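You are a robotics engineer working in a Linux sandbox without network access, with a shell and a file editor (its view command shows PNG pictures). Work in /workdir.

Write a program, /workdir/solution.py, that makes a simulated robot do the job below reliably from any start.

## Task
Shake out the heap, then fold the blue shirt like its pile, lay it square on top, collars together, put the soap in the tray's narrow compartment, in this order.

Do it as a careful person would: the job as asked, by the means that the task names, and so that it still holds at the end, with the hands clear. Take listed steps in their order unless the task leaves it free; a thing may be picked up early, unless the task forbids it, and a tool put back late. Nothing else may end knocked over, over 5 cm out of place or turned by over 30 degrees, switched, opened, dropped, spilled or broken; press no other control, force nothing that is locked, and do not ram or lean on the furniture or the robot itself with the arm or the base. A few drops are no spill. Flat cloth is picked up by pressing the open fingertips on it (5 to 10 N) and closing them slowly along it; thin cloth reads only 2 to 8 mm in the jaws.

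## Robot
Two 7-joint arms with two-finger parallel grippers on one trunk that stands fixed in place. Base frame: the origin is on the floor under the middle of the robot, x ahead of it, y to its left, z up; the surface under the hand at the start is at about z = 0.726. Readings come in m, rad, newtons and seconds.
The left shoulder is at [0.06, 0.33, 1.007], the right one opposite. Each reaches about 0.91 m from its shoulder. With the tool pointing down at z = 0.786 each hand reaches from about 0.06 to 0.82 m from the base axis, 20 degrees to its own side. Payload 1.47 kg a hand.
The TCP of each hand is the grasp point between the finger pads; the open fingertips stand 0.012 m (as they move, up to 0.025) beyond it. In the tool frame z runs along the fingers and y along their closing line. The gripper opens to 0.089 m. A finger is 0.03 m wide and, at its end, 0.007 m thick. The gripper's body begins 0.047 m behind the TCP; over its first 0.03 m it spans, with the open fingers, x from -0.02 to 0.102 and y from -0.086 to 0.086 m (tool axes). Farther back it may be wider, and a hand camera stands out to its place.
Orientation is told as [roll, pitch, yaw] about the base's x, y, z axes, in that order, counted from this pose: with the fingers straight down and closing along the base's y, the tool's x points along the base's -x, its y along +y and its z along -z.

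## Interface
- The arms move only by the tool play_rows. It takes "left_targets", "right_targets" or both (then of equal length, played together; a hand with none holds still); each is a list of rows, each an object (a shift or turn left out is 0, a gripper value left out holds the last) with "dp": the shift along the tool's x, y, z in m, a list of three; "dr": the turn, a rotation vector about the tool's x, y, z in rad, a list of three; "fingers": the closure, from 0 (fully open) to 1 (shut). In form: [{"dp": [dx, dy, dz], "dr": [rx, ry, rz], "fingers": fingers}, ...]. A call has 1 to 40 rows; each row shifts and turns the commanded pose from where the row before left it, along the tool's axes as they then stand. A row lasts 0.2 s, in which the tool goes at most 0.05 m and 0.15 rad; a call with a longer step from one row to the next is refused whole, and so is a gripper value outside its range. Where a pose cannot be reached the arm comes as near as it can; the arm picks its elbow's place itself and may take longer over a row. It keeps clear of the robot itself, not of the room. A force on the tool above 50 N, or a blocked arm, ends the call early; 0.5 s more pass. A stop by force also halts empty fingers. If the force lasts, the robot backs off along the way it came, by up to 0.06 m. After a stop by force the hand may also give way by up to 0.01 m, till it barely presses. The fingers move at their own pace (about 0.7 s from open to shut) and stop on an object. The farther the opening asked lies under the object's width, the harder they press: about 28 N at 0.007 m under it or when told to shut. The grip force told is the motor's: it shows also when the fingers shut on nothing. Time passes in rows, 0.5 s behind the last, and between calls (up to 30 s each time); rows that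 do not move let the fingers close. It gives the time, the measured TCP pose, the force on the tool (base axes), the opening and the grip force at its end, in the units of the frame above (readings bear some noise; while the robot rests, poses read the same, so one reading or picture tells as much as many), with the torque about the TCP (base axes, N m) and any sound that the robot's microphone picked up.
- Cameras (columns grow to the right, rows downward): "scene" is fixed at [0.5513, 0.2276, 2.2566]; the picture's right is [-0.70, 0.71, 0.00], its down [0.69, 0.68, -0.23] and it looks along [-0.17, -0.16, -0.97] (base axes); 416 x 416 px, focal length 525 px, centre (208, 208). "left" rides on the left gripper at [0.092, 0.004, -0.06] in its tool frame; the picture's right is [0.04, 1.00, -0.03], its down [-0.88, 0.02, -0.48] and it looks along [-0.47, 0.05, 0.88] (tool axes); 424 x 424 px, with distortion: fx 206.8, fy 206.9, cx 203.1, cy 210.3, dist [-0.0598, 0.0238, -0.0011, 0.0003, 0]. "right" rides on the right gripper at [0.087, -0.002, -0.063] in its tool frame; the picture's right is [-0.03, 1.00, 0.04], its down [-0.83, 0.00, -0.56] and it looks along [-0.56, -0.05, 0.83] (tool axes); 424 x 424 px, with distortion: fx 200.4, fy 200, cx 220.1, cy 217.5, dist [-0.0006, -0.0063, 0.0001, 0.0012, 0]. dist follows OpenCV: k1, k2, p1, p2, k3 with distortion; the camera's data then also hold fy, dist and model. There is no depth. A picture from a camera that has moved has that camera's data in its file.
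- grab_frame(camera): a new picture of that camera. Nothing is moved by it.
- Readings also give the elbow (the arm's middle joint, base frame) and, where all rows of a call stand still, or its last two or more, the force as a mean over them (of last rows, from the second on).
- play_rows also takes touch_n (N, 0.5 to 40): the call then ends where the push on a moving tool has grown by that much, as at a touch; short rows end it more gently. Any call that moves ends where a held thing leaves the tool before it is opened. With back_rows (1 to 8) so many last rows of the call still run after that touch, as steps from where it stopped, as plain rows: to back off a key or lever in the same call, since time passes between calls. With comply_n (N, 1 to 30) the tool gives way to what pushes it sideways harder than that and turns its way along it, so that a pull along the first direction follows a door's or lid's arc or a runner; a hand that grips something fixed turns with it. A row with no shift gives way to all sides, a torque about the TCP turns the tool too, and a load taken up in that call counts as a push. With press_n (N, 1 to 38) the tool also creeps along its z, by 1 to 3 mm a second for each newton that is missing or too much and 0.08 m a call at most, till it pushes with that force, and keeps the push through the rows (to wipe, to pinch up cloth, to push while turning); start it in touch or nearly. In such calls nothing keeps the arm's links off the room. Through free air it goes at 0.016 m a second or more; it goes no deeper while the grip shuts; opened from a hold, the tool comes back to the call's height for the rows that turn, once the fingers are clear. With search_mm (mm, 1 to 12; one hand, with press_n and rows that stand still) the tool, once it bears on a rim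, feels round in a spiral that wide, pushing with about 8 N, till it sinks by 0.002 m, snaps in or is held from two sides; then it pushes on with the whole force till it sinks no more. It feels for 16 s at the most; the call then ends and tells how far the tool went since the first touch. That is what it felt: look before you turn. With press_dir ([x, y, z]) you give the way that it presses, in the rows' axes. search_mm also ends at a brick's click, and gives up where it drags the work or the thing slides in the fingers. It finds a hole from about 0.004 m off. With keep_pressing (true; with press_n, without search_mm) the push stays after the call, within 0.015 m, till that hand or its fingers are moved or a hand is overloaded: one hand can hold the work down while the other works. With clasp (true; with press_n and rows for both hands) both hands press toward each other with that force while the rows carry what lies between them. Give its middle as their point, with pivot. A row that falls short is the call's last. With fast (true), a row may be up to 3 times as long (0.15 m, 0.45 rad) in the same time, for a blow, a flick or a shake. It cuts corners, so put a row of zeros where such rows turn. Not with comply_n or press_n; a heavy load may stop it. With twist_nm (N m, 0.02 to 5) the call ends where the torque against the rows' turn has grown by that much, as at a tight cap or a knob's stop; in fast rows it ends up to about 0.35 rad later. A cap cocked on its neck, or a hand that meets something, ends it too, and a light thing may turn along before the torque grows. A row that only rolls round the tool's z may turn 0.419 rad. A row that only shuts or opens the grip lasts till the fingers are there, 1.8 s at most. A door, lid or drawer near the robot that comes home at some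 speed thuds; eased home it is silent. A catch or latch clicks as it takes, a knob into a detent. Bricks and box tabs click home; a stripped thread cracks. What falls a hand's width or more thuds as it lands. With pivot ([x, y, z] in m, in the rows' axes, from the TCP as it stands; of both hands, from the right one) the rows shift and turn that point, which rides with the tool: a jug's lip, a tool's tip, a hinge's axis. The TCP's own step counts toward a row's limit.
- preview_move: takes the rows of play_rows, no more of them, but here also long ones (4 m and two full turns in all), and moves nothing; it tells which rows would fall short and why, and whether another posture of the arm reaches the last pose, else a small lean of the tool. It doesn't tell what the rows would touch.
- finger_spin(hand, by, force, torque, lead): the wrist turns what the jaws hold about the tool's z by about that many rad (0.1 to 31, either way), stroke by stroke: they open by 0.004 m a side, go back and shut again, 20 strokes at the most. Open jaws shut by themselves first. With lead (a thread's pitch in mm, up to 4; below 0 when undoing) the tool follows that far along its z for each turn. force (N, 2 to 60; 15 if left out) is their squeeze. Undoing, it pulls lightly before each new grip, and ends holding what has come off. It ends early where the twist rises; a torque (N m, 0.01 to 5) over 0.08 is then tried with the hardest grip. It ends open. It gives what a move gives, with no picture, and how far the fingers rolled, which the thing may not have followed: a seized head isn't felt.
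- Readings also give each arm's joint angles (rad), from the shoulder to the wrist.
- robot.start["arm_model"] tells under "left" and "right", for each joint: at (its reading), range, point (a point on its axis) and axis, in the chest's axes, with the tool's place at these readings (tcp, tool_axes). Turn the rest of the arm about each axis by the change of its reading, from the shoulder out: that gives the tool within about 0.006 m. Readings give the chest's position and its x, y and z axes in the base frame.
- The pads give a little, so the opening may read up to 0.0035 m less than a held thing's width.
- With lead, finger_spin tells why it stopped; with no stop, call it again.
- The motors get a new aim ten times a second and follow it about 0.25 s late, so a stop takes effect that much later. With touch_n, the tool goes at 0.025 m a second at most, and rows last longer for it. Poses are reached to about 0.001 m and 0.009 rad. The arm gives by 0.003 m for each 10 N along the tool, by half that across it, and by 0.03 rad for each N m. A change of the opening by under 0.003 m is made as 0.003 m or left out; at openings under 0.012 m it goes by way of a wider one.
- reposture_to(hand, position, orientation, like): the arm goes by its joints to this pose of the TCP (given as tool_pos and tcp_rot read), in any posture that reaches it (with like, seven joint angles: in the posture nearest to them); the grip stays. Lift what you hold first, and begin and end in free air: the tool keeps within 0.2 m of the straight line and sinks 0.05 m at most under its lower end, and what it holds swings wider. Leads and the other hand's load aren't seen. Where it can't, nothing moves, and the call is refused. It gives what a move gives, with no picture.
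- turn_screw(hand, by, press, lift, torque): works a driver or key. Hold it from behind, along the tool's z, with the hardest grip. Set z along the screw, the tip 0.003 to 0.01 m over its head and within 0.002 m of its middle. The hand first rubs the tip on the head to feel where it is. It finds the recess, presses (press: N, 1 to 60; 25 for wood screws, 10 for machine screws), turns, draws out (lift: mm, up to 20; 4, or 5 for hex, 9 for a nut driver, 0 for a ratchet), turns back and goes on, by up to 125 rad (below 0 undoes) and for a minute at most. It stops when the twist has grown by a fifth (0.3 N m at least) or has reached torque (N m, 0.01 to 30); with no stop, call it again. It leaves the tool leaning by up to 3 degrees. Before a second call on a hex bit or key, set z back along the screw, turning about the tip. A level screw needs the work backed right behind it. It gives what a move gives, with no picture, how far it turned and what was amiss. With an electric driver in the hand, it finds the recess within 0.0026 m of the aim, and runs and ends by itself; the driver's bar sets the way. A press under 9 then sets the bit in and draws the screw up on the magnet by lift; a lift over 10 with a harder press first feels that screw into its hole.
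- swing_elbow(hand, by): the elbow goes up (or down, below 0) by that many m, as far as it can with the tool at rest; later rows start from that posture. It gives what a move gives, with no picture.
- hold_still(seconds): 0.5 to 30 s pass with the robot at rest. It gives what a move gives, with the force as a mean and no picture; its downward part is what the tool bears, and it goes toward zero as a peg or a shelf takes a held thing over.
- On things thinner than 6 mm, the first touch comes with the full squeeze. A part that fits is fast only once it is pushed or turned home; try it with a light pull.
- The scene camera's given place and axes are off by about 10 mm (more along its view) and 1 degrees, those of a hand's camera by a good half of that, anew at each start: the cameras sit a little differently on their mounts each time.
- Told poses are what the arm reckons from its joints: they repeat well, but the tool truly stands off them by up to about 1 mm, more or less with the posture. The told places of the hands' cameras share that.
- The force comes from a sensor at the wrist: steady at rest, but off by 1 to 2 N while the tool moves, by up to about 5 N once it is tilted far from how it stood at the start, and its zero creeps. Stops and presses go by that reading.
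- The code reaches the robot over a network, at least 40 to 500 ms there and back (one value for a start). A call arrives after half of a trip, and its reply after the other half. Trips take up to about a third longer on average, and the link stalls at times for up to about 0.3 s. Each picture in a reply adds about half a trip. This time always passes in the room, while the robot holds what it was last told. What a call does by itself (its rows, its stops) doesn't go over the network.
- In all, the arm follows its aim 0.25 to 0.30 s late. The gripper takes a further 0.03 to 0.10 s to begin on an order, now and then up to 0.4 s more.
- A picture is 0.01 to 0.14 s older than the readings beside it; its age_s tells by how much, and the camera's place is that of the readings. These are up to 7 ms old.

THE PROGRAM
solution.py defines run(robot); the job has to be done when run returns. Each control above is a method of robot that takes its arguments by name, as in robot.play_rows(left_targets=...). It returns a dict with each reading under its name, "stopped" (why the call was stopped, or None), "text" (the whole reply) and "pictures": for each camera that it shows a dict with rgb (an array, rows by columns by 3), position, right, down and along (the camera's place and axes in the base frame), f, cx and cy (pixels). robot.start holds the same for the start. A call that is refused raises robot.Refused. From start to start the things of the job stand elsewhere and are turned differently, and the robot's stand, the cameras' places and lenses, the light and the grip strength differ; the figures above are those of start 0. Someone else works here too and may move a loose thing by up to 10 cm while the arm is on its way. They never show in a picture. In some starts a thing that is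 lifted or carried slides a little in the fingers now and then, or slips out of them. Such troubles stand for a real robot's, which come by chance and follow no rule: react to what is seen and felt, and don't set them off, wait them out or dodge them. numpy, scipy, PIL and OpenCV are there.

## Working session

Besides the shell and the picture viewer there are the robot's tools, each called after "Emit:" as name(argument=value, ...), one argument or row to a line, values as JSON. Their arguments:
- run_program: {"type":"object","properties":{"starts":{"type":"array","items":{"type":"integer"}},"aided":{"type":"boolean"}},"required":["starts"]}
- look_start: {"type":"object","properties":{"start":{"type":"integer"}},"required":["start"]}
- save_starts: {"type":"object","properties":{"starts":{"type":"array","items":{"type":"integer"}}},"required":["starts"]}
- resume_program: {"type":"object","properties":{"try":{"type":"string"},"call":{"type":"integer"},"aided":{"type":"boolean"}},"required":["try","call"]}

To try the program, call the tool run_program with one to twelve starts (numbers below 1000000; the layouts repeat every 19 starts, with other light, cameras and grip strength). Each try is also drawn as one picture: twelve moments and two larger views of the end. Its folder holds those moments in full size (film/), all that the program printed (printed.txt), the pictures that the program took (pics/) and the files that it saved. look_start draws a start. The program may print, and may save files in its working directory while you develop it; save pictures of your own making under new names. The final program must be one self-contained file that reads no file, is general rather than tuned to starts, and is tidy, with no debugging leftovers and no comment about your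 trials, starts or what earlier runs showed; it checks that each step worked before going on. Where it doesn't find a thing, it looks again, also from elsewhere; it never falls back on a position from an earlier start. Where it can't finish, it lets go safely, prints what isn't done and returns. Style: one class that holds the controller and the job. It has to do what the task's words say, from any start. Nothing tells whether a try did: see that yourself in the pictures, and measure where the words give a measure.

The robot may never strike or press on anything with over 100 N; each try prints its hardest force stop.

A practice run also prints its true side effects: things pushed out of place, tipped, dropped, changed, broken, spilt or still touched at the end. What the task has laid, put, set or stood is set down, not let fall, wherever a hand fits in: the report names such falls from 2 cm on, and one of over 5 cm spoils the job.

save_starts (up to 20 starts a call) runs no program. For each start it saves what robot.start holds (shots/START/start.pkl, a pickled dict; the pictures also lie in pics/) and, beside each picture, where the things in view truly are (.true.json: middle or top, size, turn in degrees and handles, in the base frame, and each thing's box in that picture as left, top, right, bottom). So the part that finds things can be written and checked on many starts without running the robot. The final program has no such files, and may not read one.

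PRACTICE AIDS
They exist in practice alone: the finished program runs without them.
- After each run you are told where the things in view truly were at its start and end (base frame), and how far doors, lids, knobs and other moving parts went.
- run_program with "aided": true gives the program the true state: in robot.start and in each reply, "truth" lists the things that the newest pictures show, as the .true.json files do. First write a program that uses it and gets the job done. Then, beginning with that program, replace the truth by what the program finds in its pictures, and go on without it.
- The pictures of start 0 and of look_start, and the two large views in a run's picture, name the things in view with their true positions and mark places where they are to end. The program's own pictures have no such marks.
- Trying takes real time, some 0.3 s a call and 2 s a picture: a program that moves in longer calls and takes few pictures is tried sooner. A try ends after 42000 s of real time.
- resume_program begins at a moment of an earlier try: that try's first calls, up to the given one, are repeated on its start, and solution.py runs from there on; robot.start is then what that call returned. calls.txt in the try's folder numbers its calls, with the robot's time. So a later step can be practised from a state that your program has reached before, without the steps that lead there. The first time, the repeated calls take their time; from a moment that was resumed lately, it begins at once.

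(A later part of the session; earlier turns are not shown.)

View /workdir/dbg/t.png

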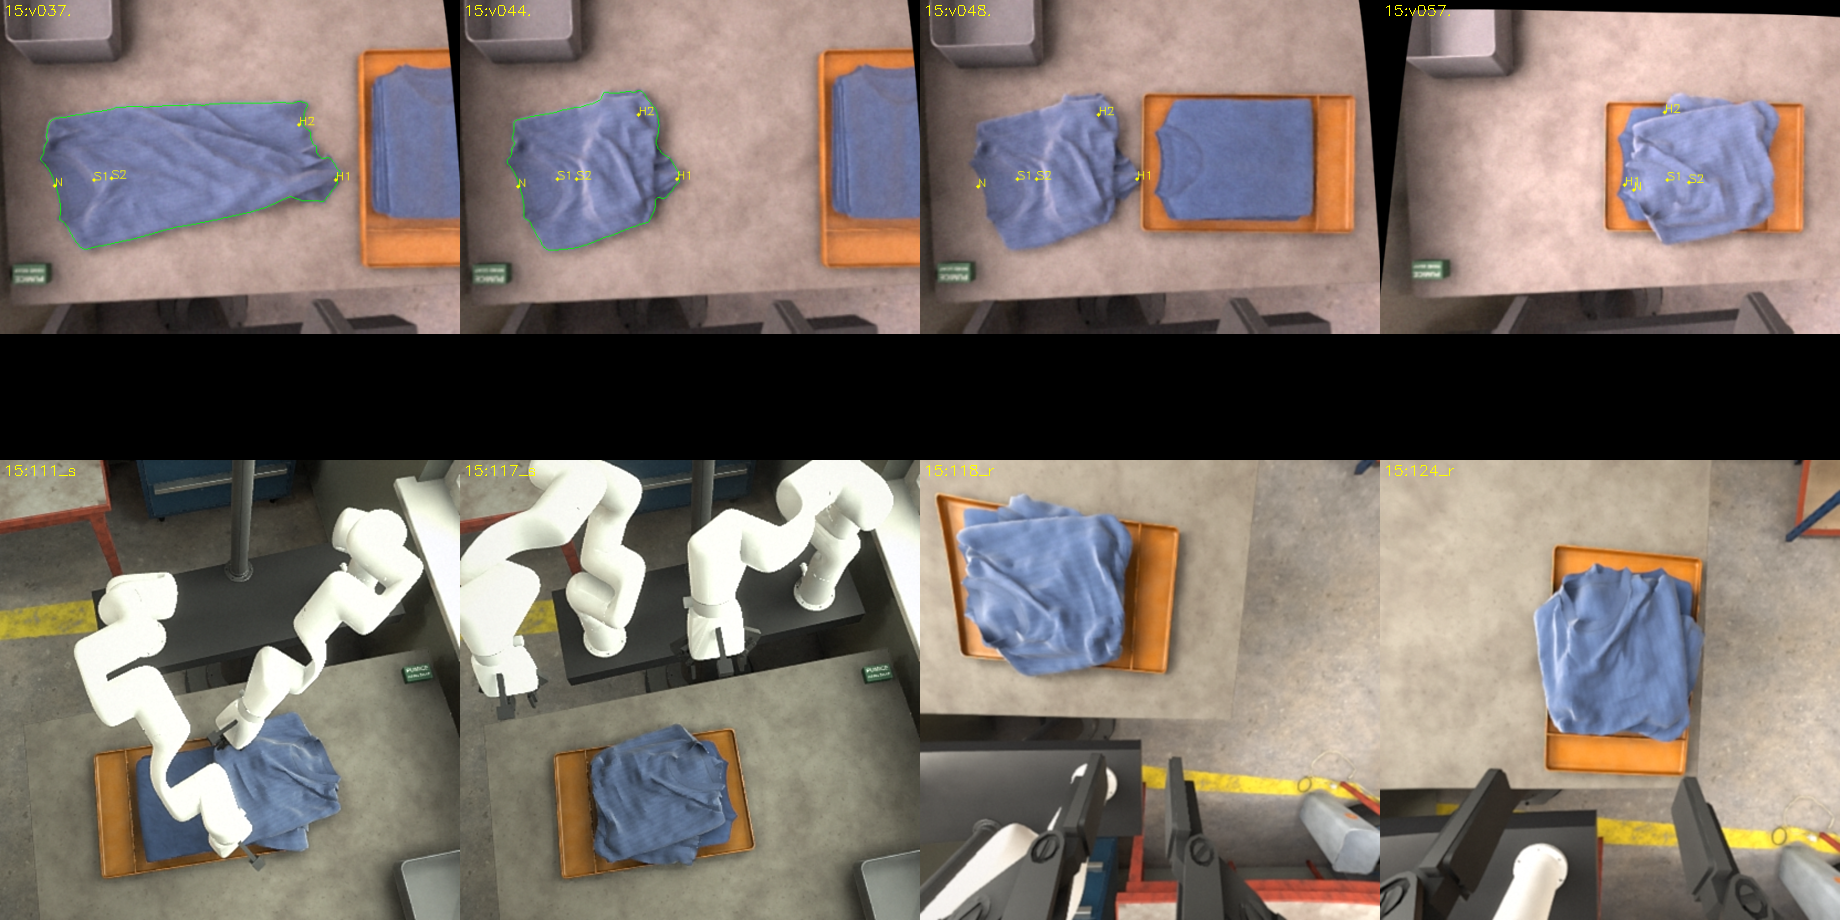

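```bash
cd /workdir && ls -la . dev dbg runs && cat dev/mk.sh && cat dev/a_head.py dev/b_ctrl.py
```

```text
.:
total 60
drwxr-xr-x  9 agent agent  4096 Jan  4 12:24 .
drwxr-xr-x 22 root  root   4096 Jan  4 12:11 ..
drwxr-xr-x  2 agent agent  4096 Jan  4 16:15 __pycache__
drwxr-xr-x  2 agent agent  4096 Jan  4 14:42 dbg
drwxr-xr-x  3 agent agent  4096 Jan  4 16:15 dev
drwxr-xr-x  2 agent agent  4096 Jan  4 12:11 pics
drwxr-xr-x 44 agent agent  4096 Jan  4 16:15 runs
drwxr-xr-x 22 agent agent  4096 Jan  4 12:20 shots
-rw-r--r--  1 agent agent 24117 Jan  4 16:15 solution.py
drwxr-xr-x  3 agent agent  4096 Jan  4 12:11 start0

dbg:
total 15496
drwxr-xr-x 2 agent agent    4096 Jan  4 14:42 .
drwxr-xr-x 9 agent agent    4096 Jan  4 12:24 ..
-rw-r--r-- 1 agent agent 4519255 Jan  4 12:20 all_left.png
-rw-r--r-- 1 agent agent 4445684 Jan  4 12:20 all_right.png
-rw-r--r-- 1 agent agent 4821659 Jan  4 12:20 all_scene.png
-rw-r--r-- 1 agent agent     814 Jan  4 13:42 mix.py
-rw-r--r-- 1 agent agent     782 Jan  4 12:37 sheet.py
-rw-r--r-- 1 agent agent     969 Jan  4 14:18 survey.py
-rw-r--r-- 1 agent agent 2032063 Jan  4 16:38 t.png
-rw-r--r-- 1 agent agent     592 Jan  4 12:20 tab.py
-rw-r--r-- 1 agent agent     820 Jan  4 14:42 tv.py
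-rw-r--r-- 1 agent agent    1382 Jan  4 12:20 util.py
-rw-r--r-- 1 agent agent     897 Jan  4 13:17 vs.py

dev:
total 84
drwxr-xr-x 3 agent agent 4096 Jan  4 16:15 .
drwxr-xr-x 9 agent agent 4096 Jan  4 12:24 ..
-rw-r--r-- 1 agent agent 2937 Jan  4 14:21 a_head.py
-rw-r--r-- 1 agent agent 9610 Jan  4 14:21 b_ctrl.py
-rw-r--r-- 1 agent agent 2559 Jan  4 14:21 e11.py
-rw-r--r-- 1 agent agent 1107 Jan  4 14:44 e12.py
-rw-r--r-- 1 agent agent 1885 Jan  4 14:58 e13.py
-rw-r--r-- 1 agent agent 2987 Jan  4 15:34 e14.py
-rw-r--r-- 1 agent agent 1821 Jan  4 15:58 e15.py
-rw-r--r-- 1 agent agent 2751 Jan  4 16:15 e16.py
-rw-r--r-- 1 agent agent 6025 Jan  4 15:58 f15.py
-rw-r--r-- 1 agent agent 1598 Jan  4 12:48 fitik.py
-rw-r--r-- 1 agent agent  938 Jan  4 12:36 kin.py
-rwxr-xr-x 1 agent agent  151 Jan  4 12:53 mk.sh
-rw-r--r-- 1 agent agent 4949 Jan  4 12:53 mock.py
drwxr-xr-x 2 agent agent 4096 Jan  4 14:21 old
-rw-r--r-- 1 agent agent 2794 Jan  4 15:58 z_dev.py

runs:
total 176
drwxr-xr-x 44 agent agent 4096 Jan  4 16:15 .
drwxr-xr-x  9 agent agent 4096 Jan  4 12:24 ..
drwxr-xr-x  4 agent agent 4096 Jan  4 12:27 002_start0
drwxr-xr-x  4 agent agent 4096 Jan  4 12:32 003_start0
drwxr-xr-x  4 agent agent 4096 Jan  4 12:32 003_start12
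drwxr-xr-x  4 agent agent 4096 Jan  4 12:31 003_start15
drwxr-xr-x  4 agent agent 4096 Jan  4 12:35 003_start4
drwxr-xr-x  4 agent agent 4096 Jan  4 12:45 004_start12
drwxr-xr-x  4 agent agent 4096 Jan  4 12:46 004_start15
drwxr-xr-x  4 agent agent 4096 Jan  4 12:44 004_start2
drwxr-xr-x  4 agent agent 4096 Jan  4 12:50 005_start1
drwxr-xr-x  4 agent agent 4096 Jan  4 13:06 006_start12
drwxr-xr-x  4 agent agent 4096 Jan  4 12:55 006_start15
drwxr-xr-x  4 agent agent 4096 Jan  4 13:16 006_start2
drwxr-xr-x  4 agent agent 4096 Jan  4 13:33 007_start15
drwxr-xr-x  4 agent agent 4096 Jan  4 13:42 008_start15
drwxr-xr-x  4 agent agent 4096 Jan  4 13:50 009_start15
drwxr-xr-x  4 agent agent 4096 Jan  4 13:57 010_start15
drwxr-xr-x  4 agent agent 4096 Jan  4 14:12 011_start15
drwxr-xr-x  4 agent agent 4096 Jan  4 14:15 012_start0
drwxr-xr-x  4 agent agent 4096 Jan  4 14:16 012_start1
drwxr-xr-x  4 agent agent 4096 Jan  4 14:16 012_start10
drwxr-xr-x  4 agent agent 4096 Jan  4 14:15 012_start11
drwxr-xr-x  4 agent agent 4096 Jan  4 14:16 012_start2
drwxr-xr-x  4 agent agent 4096 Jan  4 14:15 012_start3
drwxr-xr-x  4 agent agent 4096 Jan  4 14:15 012_start4
drwxr-xr-x  4 agent agent 4096 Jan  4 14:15 012_start5
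drwxr-xr-x  4 agent agent 4096 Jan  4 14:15 012_start6
drwxr-xr-x  4 agent agent 4096 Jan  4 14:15 012_start7
drwxr-xr-x  4 agent agent 4096 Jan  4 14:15 012_start8
drwxr-xr-x  4 agent agent 4096 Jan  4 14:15 012_start9
drwxr-xr-x  4 agent agent 4096 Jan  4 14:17 013_start12
drwxr-xr-x  4 agent agent 4096 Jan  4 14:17 013_start13
drwxr-xr-x  4 agent agent 4096 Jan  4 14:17 013_start14
drwxr-xr-x  4 agent agent 4096 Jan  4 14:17 013_start15
drwxr-xr-x  4 agent agent 4096 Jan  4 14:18 013_start16
drwxr-xr-x  4 agent agent 4096 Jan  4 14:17 013_start17
drwxr-xr-x  4 agent agent 4096 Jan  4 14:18 013_start18
drwxr-xr-x  4 agent agent 4096 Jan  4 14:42 014_start15
drwxr-xr-x  4 agent agent 4096 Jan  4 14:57 015_start15
drwxr-xr-x  4 agent agent 4096 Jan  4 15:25 016_start15
drwxr-xr-x  4 agent agent 4096 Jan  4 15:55 017_start15
drwxr-xr-x  4 agent agent 4096 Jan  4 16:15 018_start15
drwxr-xr-x  4 agent agent 4096 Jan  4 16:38 019_start15
#!/bin/bash
cd /workdir/dev; cat a_head.py b_ctrl.py $(ls [c-d]_*.py 2>/dev/null) z_dev.py "$@" > ../solution.py; python3 -m py_compile ../solution.py
"""Shake out a heaped shirt, fold it like its pile, stack it there, and put the soap in the tray."""
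import cv2
import numpy as np
from scipy import ndimage, optimize
from scipy.spatial.transform import Rotation

HANDS = ("left", "right")
OTHER = {"left": "right", "right": "left"}
SIDE = {"left": 1, "right": -1}
TOLD_ZERO = np.diag([-1.0, 1.0, -1.0])      # tool axes at a told orientation of zero
CAMERA_AHEAD = np.diag([1.0, -1.0, -1.0])   # tool axes with the fingers down and the camera towards +x
UPPER_ARM, FOREARM = 0.2977, 0.351
WRIST_TO_TIP = (0.076, 0.272)               # along the tool's x and z
FINGERTIP = 0.025                           # shut fingertips beyond the TCP
JAWS = 0.089
REACH = 0.909


class Trouble(Exception):
    """A step did not work."""


def unit(angle):
    return np.stack([np.cos(angle), np.sin(angle)], -1)


def heading(vector):
    vector = np.asarray(vector)
    return np.arctan2(vector[..., 1], vector[..., 0])


def wrap(angle, near=0.0, period=2 * np.pi):
    return (angle - near + period / 2) % period - period / 2 + near


def norm(vector):
    return np.linalg.norm(vector, axis=-1)


def tool_axes(yaw, lean):
    """Tool turned by yaw about the vertical, then tipped so that its fingers lean along the 2-vector lean."""
    yaw, lean = np.asarray(yaw, float), np.asarray(lean, float)
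    zero = np.zeros_like(yaw)
    tip = Rotation.from_rotvec(np.stack([lean[..., 1], -lean[..., 0], zero], -1))
    return tip * Rotation.from_rotvec(np.stack([zero, zero, yaw], -1)) * Rotation.from_matrix(CAMERA_AHEAD)


def project(picture, points):
    """Pixel (column, row) of base-frame points; far outside the picture for those the lens cannot see."""
    rays = np.asarray(points, float) - picture["position"]
    depth = np.maximum(rays @ picture["along"], 1e-3)
    x, y = rays @ picture["right"] / depth, rays @ picture["down"] / depth
    k1, k2, p1, p2, k3 = picture.get("dist", np.zeros(5))
    r2 = np.minimum(x * x + y * y, 3.0)
    gain = 1 + r2 * (k1 + r2 * (k2 + r2 * k3))
    x, y = x * gain + 2 * p1 * x * y + p2 * (r2 + 2 * x * x), y * gain + p1 * (r2 + 2 * y * y) + 2 * p2 * x * y
    pixels = np.stack([picture["cx"] + picture["f"] * x, picture["cy"] + picture.get("fy", picture["f"]) * y], -1)
    return np.where(r2[..., None] < 3.0, pixels - 0.5, -1e3)


def colour_ratio(image, over, under):
    """Log ratio of two colour channels: it hardly changes with the brightness."""
    image = cv2.GaussianBlur(image.astype(np.float32), (0, 0), 0.8) + 4
    return np.log(image[..., over] / image[..., under])


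def largest_blob(mask, clean=3):
    mask = cv2.morphologyEx(mask.astype(np.uint8), cv2.MORPH_OPEN, np.ones((clean, clean), np.uint8))
    outlines, _ = cv2.findContours(mask, cv2.RETR_EXTERNAL, cv2.CHAIN_APPROX_NONE)
    blob = np.zeros_like(mask)
    if outlines:
        cv2.drawContours(blob, [max(outlines, key=cv2.contourArea)], 0, 1, -1)
    return blob > 0


class ShirtJob:
    """Controller and job. Places are given in the bench frame: u inwards from the bench's near edge,
    v to the left from the middle of the free lane beside the tray, h above the bench."""

    CELL = 0.002
    MAP_U = np.arange(0.80, -0.12, -CELL)
    MAP_V = np.arange(0.70, -0.76, -CELL)

    def __init__(self, robot):
        self.robot = robot
        self.state = robot.start
        self.shoulder = {h: np.array([0.06, 0.33 * SIDE[h], 1.007]) for h in HANDS}
        self.origin = np.array([0.25, 0.0, 0.726])
        self.turn = 0.0
        self.cells = np.stack(np.meshgrid(self.MAP_U, self.MAP_V, indexing="ij"), -1)

    # ---------------------------------------------------------------- frames and motion

    def call(self, control, **arguments):
        reply = getattr(self.robot, control)(**arguments)
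        if "left_tool_pos" in reply:
            self.state = reply
        return reply

    def bench_axes(self):
        c, s = np.cos(self.turn), np.sin(self.turn)
        return np.array([[c, -s, 0], [s, c, 0], [0, 0, 1]])

    def to_base(self, points):
        return np.asarray(points, float) @ self.bench_axes().T + self.origin

    def to_bench(self, points):
        return (np.asarray(points, float) - self.origin) @ self.bench_axes()

    def axes(self, hand):
        """Tool axes of a hand in the base frame, as columns."""
        return Rotation.from_euler("xyz", self.state[hand + "_tcp_rot"]).as_matrix() @ TOLD_ZERO

    def place(self, hand):
        """Place of a hand's fingertips."""
        return self.to_bench(self.state[hand + "_tool_pos"] + FINGERTIP * self.axes(hand)[:, 2])

    def force(self, hand):
        return np.array(self.state[hand + "_wrist_force"]) @ self.bench_axes()

    def holds(self, hand):
        return 0.0008 < self.state[hand + "_gripper_width"] < 0.025

    def from_shoulder(self, hand, points):
        return np.asarray(points, float) - self.to_bench(self.shoulder[hand])[:np.shape(points)[-1]]

    def outward(self, hand, points):
        """Heading from a hand's shoulder to these places."""
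        return heading(self.from_shoulder(hand, points))

    def pose(self, hand):
        """(u, v, h, yaw, lean along u, lean along v) of a hand."""
        axes = self.bench_axes().T @ self.axes(hand)
        flat = norm(axes[:2, 2])
        lean = axes[:2, 2] / max(flat, 1e-9) * np.arctan2(flat, -axes[2, 2])
        camera = CAMERA_AHEAD @ tool_axes(0.0, lean).inv().apply(axes[:, 0])
        place = self.place(hand)
        return np.r_[place, wrap(heading(camera), self.outward(hand, place)), lean]

    def reachable(self, hand, poses):
        """The poses, drawn in to the arm's reach and leaning outwards or inwards as far as that takes."""
        poses = np.array(poses, float)
        arm = self.from_shoulder(hand, poses[:, :3])
        excess = np.maximum(1 - np.sqrt(REACH ** 2 - arm[:, 2] ** 2) / norm(arm[:, :2]), 0)
        poses[:, :2] -= arm[:, :2] * excess[:, None]
        arm = self.from_shoulder(hand, poses[:, :3])
        length, tool = norm(arm), np.hypot(*WRIST_TO_TIP)
        wrist = np.interp(length, [0.765, 0.919], [0.605, 0.642])
        slack = np.arccos(np.clip((length ** 2 + tool ** 2 - wrist ** 2) / (2 * length * tool), -1, 1))
        least = np.arccos(-arm[:, 2] / norm(arm)) - np.arctan2(*WRIST_TO_TIP) - slack
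        room = (norm(arm[:, :2]) - np.interp(arm[:, 2], [0.0, 0.3], [0.18, 0.12])) / tool
        most = np.arcsin(np.minimum(room, 0.9)) + 5 * np.maximum(room - 0.9, 0) - np.arctan2(*WRIST_TO_TIP)
        out = unit(heading(arm))
        lean = (poses[:, 4:] * out).sum(1)
        poses[:, 4:] += out * (np.maximum(np.minimum(lean, most), least) - lean)[:, None]
        return poses

    def move(self, *legs, speed=0.5, **options):
        """Play legs one after the other. A leg maps hands to their goals (at, yaw, lean, gap; each optional)
        and may give its own speed or least number of rows. A goal with a place and no lean is upright."""
        hands = [h for h in HANDS if any(h in leg for leg in legs)]
        track = {h: [self.pose(h)] for h in hands}
        gaps = {h: [] for h in hands}
        share = np.linspace(0, 1, 25)
        for leg in legs:
            step = 0.198 * min(leg.get("speed", speed), 0.24 if options else 0.74)
            swing = 0.14 if step < 0.05 else 0.36
            lines, cost = {}, np.full(len(share) - 1, 1e-9)
            for h in hands:
                goal, first = leg.get(h, {}), track[h][-1]
                at = goal.get("at", first[:3])
                last = np.r_[at, goal.get("yaw", first[3]), goal.get("lean", (0, 0) if "at" in goal else first[4:])]
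                fit = (lambda poses: self.reachable(h, poses)) if "at" in goal else np.array
                lines[h] = fit(first + share[:, None] * (fit([last])[0] - first))
                lines[h] += (1 - share[:, None]) * (first - lines[h][0])
                axes = tool_axes(lines[h][:, 3], lines[h][:, 4:])
                cost = np.max([cost, (axes[:-1].inv() * axes[1:]).magnitude() / swing,
                               norm(np.diff(lines[h][:, :3] - axes.apply([0, 0, FINGERTIP]), axis=0)) / step], 0)
            cost = np.r_[0, np.cumsum(cost)]
            marks = np.linspace(0, cost[-1], max(leg.get("rows", 1), int(np.ceil(cost[-1]))) + 1)[1:]
            for h in hands:
                track[h] += list(np.stack([np.interp(marks, cost, column) for column in lines[h].T], -1))
                gaps[h] += [leg.get(h, {}).get("gap")] * len(marks)
        rows = {}
        for h in hands:
            poses = np.array(track[h])
            axes = tool_axes(poses[:, 3], poses[:, 4:])
            shifts = axes[:-1].inv().apply(np.diff(poses[:, :3] - axes.apply([0, 0, FINGERTIP]), axis=0))
            turns = (axes[:-1].inv() * axes[1:]).as_rotvec()
            if norm(shifts).max() > 0.0499 or norm(turns).max() > 0.1499:
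                options["fast"] = True
            rows[h] = [{"dp": dp.tolist(), "dr": dr.tolist(), **({} if gap is None else {"fingers": 1 - float(gap) / JAWS})}
                       for dp, dr, gap in zip(shifts, turns, gaps[h])]
        for start in range(0, len(rows[hands[0]]), 40):
            reply = self.call("play_rows", **{h + "_targets": rows[h][start:start + 40] for h in hands}, **options)
            if reply["stopped"]:
                break
        return reply["stopped"]

    def reposture(self, hand, at, yaw, lean):
        """Go to a pose by the joints, ending with the elbow straight above the line to the hand."""
        arm = self.from_shoulder(hand, at)
        out = heading(arm)
        tip = np.dot(lean, unit(out))
        side, along = WRIST_TO_TIP
        reach = norm(arm[:2]) - along * np.sin(tip) - side * np.cos(tip)
        rise = arm[2] + along * np.cos(tip) - side * np.sin(tip)
        bend = np.arccos(np.clip((reach ** 2 + rise ** 2 - UPPER_ARM ** 2 - FOREARM ** 2) / (2 * UPPER_ARM * FOREARM), -1, 1))
        lift = np.arctan2(reach, rise) - np.arctan2(FOREARM * np.sin(bend), UPPER_ARM + FOREARM * np.cos(bend)) - 0.177
        elbow = bend + 0.4
        like = [-SIDE[hand] * (out + self.turn), lift, 0, elbow, 0, np.pi - tip - lift - elbow, SIDE[hand] * wrap(yaw - out)]
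        axes = self.bench_axes() @ tool_axes(yaw, lean).as_matrix()
        self.call("reposture_to", hand=hand, position=(self.to_base(at) - FINGERTIP * axes[:, 2]).tolist(), like=[float(q) for q in like],
                  orientation=Rotation.from_matrix(axes @ TOLD_ZERO).as_euler("xyz").tolist())

    def straighten(self, hand):
        """Bring back an elbow that has wandered sideways; the hand has to be in free air."""
        joints = self.state[hand + "_joint angles"]
        if max(abs(joints[2]), abs(joints[4])) > 0.6:
            pose = self.pose(hand)
            self.reposture(hand, pose[:3], pose[3], pose[4:])

    # ---------------------------------------------------------------- seeing

    def picture(self, camera):
        return self.call("grab_frame", camera=camera)["pictures"][camera]

    def top_view(self, picture, height=0.003):
        """The picture laid on the map of the bench at this height, and which cells it covers."""
        coarse = cv2.resize(self.cells, None, fx=0.2, fy=0.2, interpolation=cv2.INTER_AREA)
        pixels = project(picture, self.to_base(np.dstack([coarse, np.full(coarse.shape[:2], height)])))
        pixels = cv2.resize(pixels.astype(np.float32), self.cells.shape[1::-1], interpolation=cv2.INTER_LINEAR)
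        seen = ((pixels > 1) & (pixels < len(picture["rgb"]) - 2)).all(-1)
        return cv2.remap(np.ascontiguousarray(picture["rgb"]), pixels, None, cv2.INTER_LINEAR), seen

    def cloth_in(self, picture, height=0.003):
        """Map of the loose shirt in a picture."""
        view, seen = self.top_view(picture, height)
        blue = colour_ratio(view, 2, 0)
        u, v = self.cells[..., 0], self.cells[..., 1]
        lane = seen & (u > 0) & (np.abs(v) < self.lane)
        bench, cloth = np.percentile(blue[lane], [8, 96])
        return largest_blob((blue > bench + 0.55 * max(cloth - bench, 0.5)) & seen & (u > -0.01) & (v > -self.lane))

    def corner(self, cloth, direction, inset=0.022):
        """Where to pinch the part of the cloth that lies farthest in a direction, and which way it points."""
        points = self.cells[cloth]
        tip = points[np.argmax(points @ direction)]
        way = heading(tip - points[norm(points - tip) < 0.05].mean(0))
        return tip - inset * unit(way), way

    # ---------------------------------------------------------------- handling cloth
```

```bash
cd /workdir && cat dev/z_dev.py dev/f15.py dev/e16.py; cat dev/mock.py
```

```text
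import time, pickle, traceback
np.set_printoptions(precision=3, suppress=True, linewidth=200)
class Dev(ShirtJob):
    def __init__(s, robot):
        s.n = 0; s.truth = {}; s.hist = []; s.f = open('log.txt', 'w'); s.note(robot.start)
        super().__init__(robot)
    def note(s, r):
        for t in r.get('truth') or []:
            n = t['name']
            if n != 'folded blue shirt' or n not in s.truth or t['centre'][2] > s.truth[n]['centre'][2] - .005: s.truth[n] = t
    def log(s, *a): print(*a, file=s.f, flush=True)
    def keys(s):
        sh = s.truth['blue shirt']; return s.to_bench(sh['own_corners'] + [sh['neck']])
    def call(s, name, **k):
        t = time.time(); r = super().call(name, **k); s.n += 1; s.note(r)
        s.hist.append((name, k, dict(r), dict(origin=s.origin.copy(), turn=s.turn, lane=getattr(s, 'lane', None))))
        if name == 'grab_frame':
            s.log(f"[{s.n}] pic {k['camera']}", *((*np.round(s.keys()*100).astype(int).tolist(), s.truth['blue shirt']['lies_open']) if 'blue shirt' in s.truth else ()))
        else:
            s.log(f"[{s.n}] {name[:4]} {time.time()-t:.0f}s t={r.get('t')} {(r.get('stopped') or '')[10:90]}",
              *[f"{h[0]}:{s.place(h)} w={s.state[h+'_gripper_width']*1000:.1f} F={s.force(h).round(1)}" for h in HANDS if h+'_targets' in k or k.get('hand')==h],
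              *[l.replace('out of reach, approached as far as the arm can','OOR') for l in r['text'].split('\n') if 'reach' in l or 'sound' in l or 'heard' in l])
        return r
    def true_frame(s):
        s.reposture('right', [0.15,-0.35,0.5], 0, [0.45,0]); s.picture('right')
        s.reposture('left', [0.15,0.2,0.5], 0, [0.45,0]); s.picture('left')
        t = s.truth['orange van tray']; s.turn = np.radians(t['yaw'] + 90); s.lane = 0.26
        s.origin = np.r_[np.array(t['centre'][:2]) - unit(s.turn) * 0.285 + unit(s.turn + np.pi/2) * (t['size'][0]/2 + s.lane), t['foot_top_z'][0]]
        s.log('frame', s.origin.tolist(), s.turn)
    def show(s, pic, cloth, pts=(), height=0.003):
        v = s.top_view(pic, height)[0][..., ::-1].copy()
        cv2.drawContours(v, cv2.findContours(cloth.astype(np.uint8), 0, 1)[0], -1, (0,255,0), 1)
        for p in pts: cv2.circle(v, (int((s.MAP_V[0]-p[1])/s.CELL), int((s.MAP_U[0]-p[0])/s.CELL)), 4, (0,0,255), -1)
        if 'blue shirt' in s.truth:
            for n, p in zip(['H1','H2','S1','S2','N'], s.keys()):
                q = (int((s.MAP_V[0]-p[1])/s.CELL), int((s.MAP_U[0]-p[0])/s.CELL)); cv2.circle(v, q, 2, (0,255,255), -1); cv2.putText(v, n, q, 0, .45, (0,255,255))
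        cv2.imwrite(f'v{s.n:03d}.png', v[60:, 50:600])
def run(robot):
    c = Dev(robot)
    try: experiment(c)
    except Exception: c.log(traceback.format_exc())
    pickle.dump(c.hist, open('hist.pkl', 'wb'))
def frame15(c):
    c.turn = np.radians(-4); c.lane = 0.26
    c.origin = np.r_[np.array([.551, -.536]) - unit(c.turn) * 0.29 + unit(c.turn + np.pi/2) * (.1665 + c.lane), .724]
def raw(c, cam, tag='', h=0.003):
    pic = c.picture(cam); c.show(pic, np.zeros(c.cells.shape[:2], bool), height=h); return pic
def qpinch(c, g, above=.10, gap=.04, press=8, rows=(0,), tilt=0):
    at = lambda z: {h: dict(at=[*p, z+tilt*.02], yaw=y, gap=gap, lean=[0, -SIDE[h]*tilt]) for h, (p, y) in g.items()}
    c.move(at(above), {**at(.025), 'speed': .35}, {**at(.003), 'speed': .1})
    c.move({**{h: dict(gap=gap) for h in g}, 'rows': 3}, *[{h: dict(gap=gap*k) for h in g} for k in rows], press_n=press)
def P(u, s, z, l=0, m=0., y=None, **k): return {**{h: dict(at=[u, m+SIDE[h]*s/2, z], lean=[l, 0], **({} if y is None else {'yaw': -SIDE[h]*y})) for h in HANDS}, **k}
def letgo(c, gap=.035):
    c.move({h: dict(gap=gap) for h in HANDS}, {h: dict(at=c.place(h)+[0, 0, .08]) for h in HANDS},
           {'left': dict(at=[.12, .14, .48], yaw=0, lean=[.45, 0], gap=JAWS), 'right': dict(at=[.1, -.3, .42], yaw=0, lean=[.3, 0])})
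    for h in HANDS: c.straighten(h)
def look(c):
    pic = c.picture('left'); cloth = c.cloth_in(pic); c.show(pic, cloth); return cloth, c.keys()[:, :2]
def uv(a): return np.array(a)/norm(a)
def tension(c): return (c.force('right')-c.force('left'))[1]/2
def must(c):
    assert type(c.robot).__name__ == 'Mock' or all(c.holds(h) for h in HANDS)
def prep(c):
    L = lambda at, o=0, **k: {'left': dict(at=at, lean=o*unit(c.outward('left', at)), **k)}
    c.reposture('right', [.1,-.3,.42], 0, [.3,0]); c.reposture('left', [.15,.2,.4], 0, [.4,0])
    c.move(L([.069,.39,.1], yaw=.28, gap=.07), {**L([.069,.39,.004]), 'speed': .2}, {'left': dict(gap=.04)}, L([.069,.39,.04]), L([.03,.525,.04], yaw=-np.pi/2),
           {**L([.03,.525,.005]), 'speed': .1}, {'left': dict(gap=.065)}, L([.03,.525,.1]), L([.15,.38,.2], gap=.05, yaw=0))
    c.reposture('left', [.25,.305,.15], 0, .8*unit(c.outward('left', [.25,.305])))
    c.move({**L([.30,.31,.055], o=.8), 'speed': .2}, {'left': dict(gap=0)})
    c.move(L([.60,.31,.058], o=.8), speed=.15)
    c.move({'left': dict(gap=.03)}, L([.56,.31,.14], o=.8), L([.4,.3,.2], yaw=0))
def hang(c, s, D, m, y, stretch=True):
    must(c); c.move({h: dict(at=c.place(h)*.97+.03*c.place(OTHER[h])+[0, 0, .2]) for h in HANDS}, P(.25, s, D+.05, .5, m, y)); must(c)
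    while stretch and tension(c) < 1.2 and s < .62:
        s += .025; c.move(P(.25, s, D+.05, .5, m, y)); must(c)
    return s
def lay(c, s, D, m, u):
    far = min(u+D, .50)
    c.move(P(far, s, D+.03, .9, m, speed=.3), P(far, s, D-.03, .9, m, speed=.15), P(u+.2, s, .2, 0, m), P(u, s, .015, 0, m, speed=.25), speed=.35); must(c)
def ends(c, cloth, u, inset=.028):
    pts = c.cells[cloth & (abs(c.cells[...,0]-u) < .004)]
    if type(c.robot).__name__ == 'Mock': return np.array([u,.38]), np.array([u,-.18])
    return np.array([u, pts[:,1].max()-inset]), np.array([u, pts[:,1].min()+inset])
def fake(c): return type(c.robot).__name__ == 'Mock'
def two(c, cloth, uh, us, yl, yr, **k):
    q, p = ends(c, cloth, uh)[0], ends(c, cloth, us)[1]; c.log(q, p); assert q[1]-p[1] > .42
    qpinch(c, {'left': (q, yl), 'right': (p, yr)}, **k); must(c); return norm(q-p), (q+p)[1]/2
def edge(c, cloth, axis, at, default):
    if fake(c): return default
    pts = c.cells[cloth & (abs(c.cells[...,1-axis]-at) < .004)][:, axis]; return pts.min(), pts.max()
def shove(c, v0, v1):
    d = np.sign(v1-v0); R = lambda v, z, **k: {'right': dict(at=[.31, v, z], lean=[0, .3*d], yaw=-d*np.pi/2, gap=JAWS), **k}
    c.move(R(v0-d*.04, .15), R(v0-d*.04, .0, speed=.2), R(v1-d*.015, .0, speed=.12)); c.move(R(v1-d*.03, .0), R(v1-d*.04, .15))
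def drape(c, s, m, u, floor, L=.365):
    far = u+L
    c.move(P(far-.05, s, floor+L+.05, 0, m, 0), P(far, s, floor+L+.03, 0, m, speed=.12), P(far, s, floor+L+.01, 0, m, rows=3), speed=.25); c.picture('scene')
    c.move(P(far-.06, s, floor+L-.04, 0, m), P(u+.03, s, floor+.06, 0, m), P(u, s, floor+.025, 0, m), speed=.18)
def settle(c, hands, want=6):
    for i in range(5):
        F = {h: c.force(h)[2] for h in hands}
        if fake(c) or all(want/2 < f < want+7 for f in F.values()): break
        c.move({h: dict(at=c.place(h)-[0, 0, .003 if F[h] < 1.2 else want*.0003+(want-F[h])*.0002], lean=c.pose(h)[4:]) for h in hands})
def qpinch(c, g, above=.10, gap=.04, tilt=0, floor=0, **k):
    at = lambda z: {h: dict(at=[*p, z+tilt*.015+floor], yaw=y, gap=gap, lean=[0, -SIDE[h]*tilt]) for h, (p, y) in g.items()}
    c.move(at(above), {**at(.02), 'speed': .35}, {**at(.0), 'speed': .1}); settle(c, g)
    c.move({h: dict(gap=0) for h in g})
def letgo(c, gap=.035, v=.16):
    c.move({h: dict(gap=gap) for h in HANDS}, {h: dict(at=c.place(h)+[0, .02*SIDE[h], .05], lean=c.pose(h)[4:]) for h in HANDS},
           {'left': dict(at=[.15, .3, .2])}, {'right': dict(at=[.3, -.3, .25])},
           {'left': dict(at=[.12, v, .48], yaw=0, lean=[.45, 0], gap=JAWS), 'right': dict(at=[.1, -.4, .42], yaw=0, lean=[.3, 0])})
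    for h in HANDS: c.straighten(h)
def stay(c, h, dz=0, **k): return dict(at=c.place(h)+[0, 0, dz], lean=c.pose(h)[4:], **k)
def qpinch(c, g, above=.10, gap=.04, tilt=0, floor=0, **k):
    at = lambda z: {h: dict(at=[*p, z+tilt*.015+floor], yaw=y, gap=gap, lean=tilt*unit(y)) for h, (p, y) in g.items()}
    c.move(at(above), {**at(.02), 'speed': .35}, {**at(.0), 'speed': .1}); settle(c, g)
    c.move({**{h: stay(c, h, .0005, gap=0) for h in g}, 'rows': 3})
def wrench(c, C0, t0, C1, t1, half=.26):
    d = np.sign(t1-t0); e = C1-C0; P = (C0+C1)/2+np.array([-e[1], e[0]])/2/np.tan((t1-t0)/2); G = C0-(half-.003)*unit(t0)
    R = lambda t, z, a, **k: {'right': dict(at=[*(P+norm(G-P)*unit(heading(G-P)+t-t0)), z], yaw=t-d*a-np.pi*(d < 0), gap=JAWS), **k}
    c.move(R(t0, .1, .9), R(t0, -.005, .9, speed=.15), R(t0, -.005, .33, speed=.15))
    c.move(*[R(t, -.005, .33) for t in np.linspace(t0, t1, 13)[1:]], speed=.15)
    c.move(R(t1, -.005, .7, speed=.15), R(t1, .15, .7))
def experiment(c):
    frame15(c); m = .09; prep(c); f = fake(c)
    qpinch(c, {'left': ([.085,-.075], -np.pi/2), 'right': ([.42,-.075], 0)}, .14)
    s = hang(c, .53, .58, m, np.pi/2); lay(c, s, .52, m, 0); letgo(c); cloth, K = look(c)
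    s, _ = two(c, cloth, K[4,0]+.16, K[:2,0].max()-.035, 0, 0)
    s = hang(c, .55, .58, m, np.pi/2); lay(c, s, .52, m, 0); letgo(c); cloth, K = look(c)
    s, _ = two(c, cloth, K[4,0]+.135, K[:2,0].max()-.095, -np.pi/2, np.pi/2, gap=.045); m = .175
    s = hang(c, s+.02, .50, m, np.pi/2)
    c.move(P(.0, s, .53, 0, m), P(.0, s, .46, 0, m, speed=.15), P(.38, s, .06, 0, m), P(.40, s, .015, 0, m, speed=.15), speed=.3); letgo(c); cloth, K = look(c)
    u = .14; s, m = two(c, cloth, u, u, -np.pi/2, np.pi/2, gap=.045)
    c.move(P(u+.03, s+.02, .10, 0, m), P(u+.15, s+.03, .22, 0, m), P(u+.17, s+.03, .19, 0, m), P(u, s+.03, .015, 0, m, speed=.2), speed=.25)
    letgo(c); cloth, K = look(c)
    vc = .18 if f else c.cells[cloth & (c.cells[..., 0] > .12)][:, 1].max()-.36; a, b = edge(c, cloth, 0, vc, (.13, .43)); s = b-a-.06; u = (a+b)/2
    qpinch(c, {'left': ([a+.026, vc], -.5), 'right': ([b-.026, vc], .6)}, gap=.04, tilt=.15, floor=.003); must(c)
    Q = lambda u, v, z, t=0, l=.15, y=-.5: {h: dict(at=[*([u, v]-SIDE[h]*s/2*unit(t)), z], **(dict(lean=l*unit(y), yaw=y) if h == 'left' else dict(lean=.15*unit(.6)))) for h in HANDS}
    c.move(Q(u, vc+.03, .09), Q(u, vc+.19, .21), Q(u, vc+.19, .18), Q(u, vc, .03), speed=.2); letgo(c); cloth, K = look(c)
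    vf = .15 if f else np.percentile(c.cells[cloth][:, 1], .5)
    C0, C1 = np.array([.29, -.4265]), np.array([u-.005, vf-.275]); wrench(c, C0, 0, C1, np.pi/2); c.straighten('right'); raw(c, 'left', h=.02)
    t = c.truth['orange van tray' if f else 'folded blue shirt']; T = c.to_bench(t['centre'])[:2]; th = wrap(np.radians(t['yaw'])-c.turn, 0, np.pi); c.log(T, th)
    if f: T, th = np.array([u, -.09]), 0
    assert abs(th) < .3 and abs(T[0]-u) < .06
    v = max(vf+.022, vc+.012); a, b = edge(c, cloth, 0, v, (.13, .41)); a = max(a, u-.15); s = b-a-.065
    qpinch(c, {'left': ([a+.03, v], -.9), 'right': ([b-.03, v], .6)}, gap=.04, tilt=.15, floor=.008); must(c)
    E = T-unit(th+np.pi/2)*.165
    c.move(Q(u, v, .08, y=-.9), Q(*(E+unit(th+np.pi/2)*.22), .08, th, .6, -1.1), speed=.12); c.picture('scene')
    c.move(Q(*E, .075, th, 1.05, -1.15), Q(*E, .06, th, 1.05, -1.15), speed=.12); must(c)
    letgo(c, v=0); raw(c, 'left', h=.055); c.picture('scene'); c.picture('right')
    t = c.truth['orange van tray']; C1, t1 = (C1, np.pi/2) if f else (c.to_bench(t['centre'])[:2], wrap(np.radians(t['yaw'])-c.turn, 0, np.pi)+np.pi/2); c.log(C1, t1)
    wrench(c, C1, t1, C0, 0); c.reposture('right', [.2, -.4, .36], 0, [.45, 0]); c.picture('right')
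"""kinematics-only stand-in: replays the pictures/truth of a saved start; reports reach, joint and elbow trouble"""
import sys,os,json,pickle,importlib.util,numpy as np
sys.path.insert(0,'/workdir/dev')
from fitik import *
TOLD=np.diag([-1.,1,-1])
def segdist(a,b,c,d):
    t=np.linspace(0,1,9)[:,None]; return np.linalg.norm((a+(b-a)*t)[:,None]-(c+(d-c)*t)[None],axis=-1).min()
class Mock:
    class Refused(Exception): pass
    def __init__(s,i):
        s.start=pickle.load(open(f'/workdir/shots/{i}/start.pkl','rb')); s.i=i
        s.truth=sum([json.load(open(f'/workdir/shots/{i}/pics/000_{c}.true.json'))['things'] for c in ('scene','left','right')],[])
        n=[t for t in s.truth if 'narrow' in t['name']][0]; a=np.radians(n['yaw']+90); s.a=a; s.zt=n['top'][2]-.004
        s.tray=np.array(n['top'][:2])+.65*n['size'][0]*np.array([np.cos(a),np.sin(a)])
        s.truth.append(dict(name='orange van tray',centre=[*s.tray,s.zt+.009],yaw=n['yaw'],size=[n['size'][0]*1.032,n['size'][0]*1.58],foot_top_z=[s.zt]))
        s.start['truth']=s.truth
        s.q={h:np.array(s.start[h+'_joint angles']) for h in M}; s.w={h:.089 for h in M}; s.t=0; s.n=0; s.warn={}
    def flag(s,k,v):
        s.warn[(s.n,k)]=max(s.warn.get((s.n,k),-9),round(float(v),3))
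    def links(s,h):
        p,R,P,A=fk(h,s.q[h]); z=R[:,2]
        return [(P[0],P[3],.06),(P[3],P[4],.055),(P[4],P[6]-z*.1,.055),(P[6]-z*.1,P[6],.045),(p-z*.1-R[:,1]*.03,p-z*.1+R[:,1]*.03,.04),(p-z*.06,p-z*.06+R[:,0]*.09,.018),(p-z*.05,p+z*.01,.015)]
    def check(s):
        L={h:s.links(h) for h in M}
        v=np.array([-np.sin(s.a),np.cos(s.a)])
        for a,b,r in L['left'][1:]:
            for p in (a,b):
                d=(p[:2]-s.tray)@v+r-1.02
                if d>0: s.flag('wall',d)
        d=min(segdist(a,b,c,e)-r-q for a,b,r in L['left'][1:] for c,e,q in L['right'][1:])
        if d<.02: s.flag('arms',-d)
        for h in M:
            rg=np.array(M[h]['range']); m=np.minimum(s.q[h]-rg[:,0],rg[:,1]-s.q[h])
            if m.min()<.06: s.flag(h[0]+'lim%d'%(m.argmin()+1),-m.min())
            sh=L[h][0][0]; d=min(segdist(a,b,sh,sh-[0,0,.27])-r-.065 for a,b,r in L[h][2:])
            if d<.02: s.flag(h[0]+'base',-d)
    def reply(s,text=''):
        r=dict(stopped=None,text=text,t=round(s.t,1),pictures={})
        for h in M:
            p,R,P,A=fk(h,s.q[h])
            r.update({h+'_tool_pos':p.tolist(),h+'_tcp_rot':Rot.from_matrix(R@TOLD).as_euler('xyz').tolist(),h+'_wrist_force':[0,0,0],h+'_torque':[0,0,0],h+'_gripper_width':s.w[h],h+'_joint angles':s.q[h].tolist(),h+'_elbow':P[3].tolist(),h+'_finger_force':0})
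        d=np.linalg.norm(np.array(r['left_tool_pos'])-r['right_tool_pos']); f=max(0,d-.44)*100
        r['left_wrist_force'][1]=-f; r['right_wrist_force'][1]=f
        return r
    def play_rows(s,fast=False,**k):
        s.n+=1; hs=[h for h in M if h+'_targets' in k]; cur={h:fk(h,s.q[h])[:2] for h in hs}; text=''
        assert 1<=len(k[hs[0]+'_targets'])<=40 and not (fast and 'press_n' in k)
        for i in range(len(k[hs[0]+'_targets'])):
            dt=.2
            for h in hs:
                row=k[h+'_targets'][i]; p,R=cur[h]; dp=np.array(row['dp']); dr=np.array(row['dr']); q0=s.q[h]
                assert np.linalg.norm(dp)<=(.15 if fast else .05) and np.linalg.norm(dr)<=(.45 if fast else .15),(dp,dr)
                for u in (.33,.66,1):
                    cur[h]=p+R@dp*u,R@Rot.from_rotvec(dr*u).as_matrix(); s.q[h]=ik(h,s.q[h],*cur[h])
                e=np.linalg.norm(fk(h,s.q[h])[0]-cur[h][0])
                if e>.003: s.flag(h[0]+'short',e)
                if abs(s.q[h]-q0).max()>.7: s.flag(h[0]+'whip',abs(s.q[h]-q0).max())
                dt=max(dt,abs(s.q[h]-q0).max()/1.3)
                if 'fingers' in row:
                    assert 0<=row['fingers']<=1; s.w[h]=max(.003,.089*(1-row['fingers']))
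            s.t+=dt; s.check()
        s.t+=1
        return s.reply(text)
    def reposture_to(s,hand,position,orientation,like):
        s.n+=1; s.q[hand]=ik(hand,np.array(like),np.array(position),Rot.from_euler('xyz',orientation).as_matrix()@TOLD,it=50); s.t+=3; s.check()
        e=np.linalg.norm(fk(hand,s.q[hand])[0]-position)
        if e>.003: s.flag('repost',e)
        return s.reply()
    def hold_still(s,seconds): s.n+=1; s.t+=seconds; return s.reply()
    def grab_frame(s,camera):
        s.n+=1; return dict(pictures={camera:s.start['pictures']['scene']},truth=s.truth,text='',stopped=None)
def load(path='/workdir/solution.py'):
    sp=importlib.util.spec_from_file_location('sol',path); m=importlib.util.module_from_spec(sp); sp.loader.exec_module(m); return m
if __name__=='__main__':
    os.makedirs('/tmp/mock',exist_ok=True); os.chdir('/tmp/mock'); m=load()
    for i in sys.argv[1:]:
        r=Mock(int(i)); m.run(r); print(i,'t=%.0f'%r.t,' '.join(f'{n}:{k}={v}' for (n,k),v in r.warn.items()))
        t=open('log.txt').read()
        if 'Traceback' in t: print(t[t.index('Traceback'):])
```

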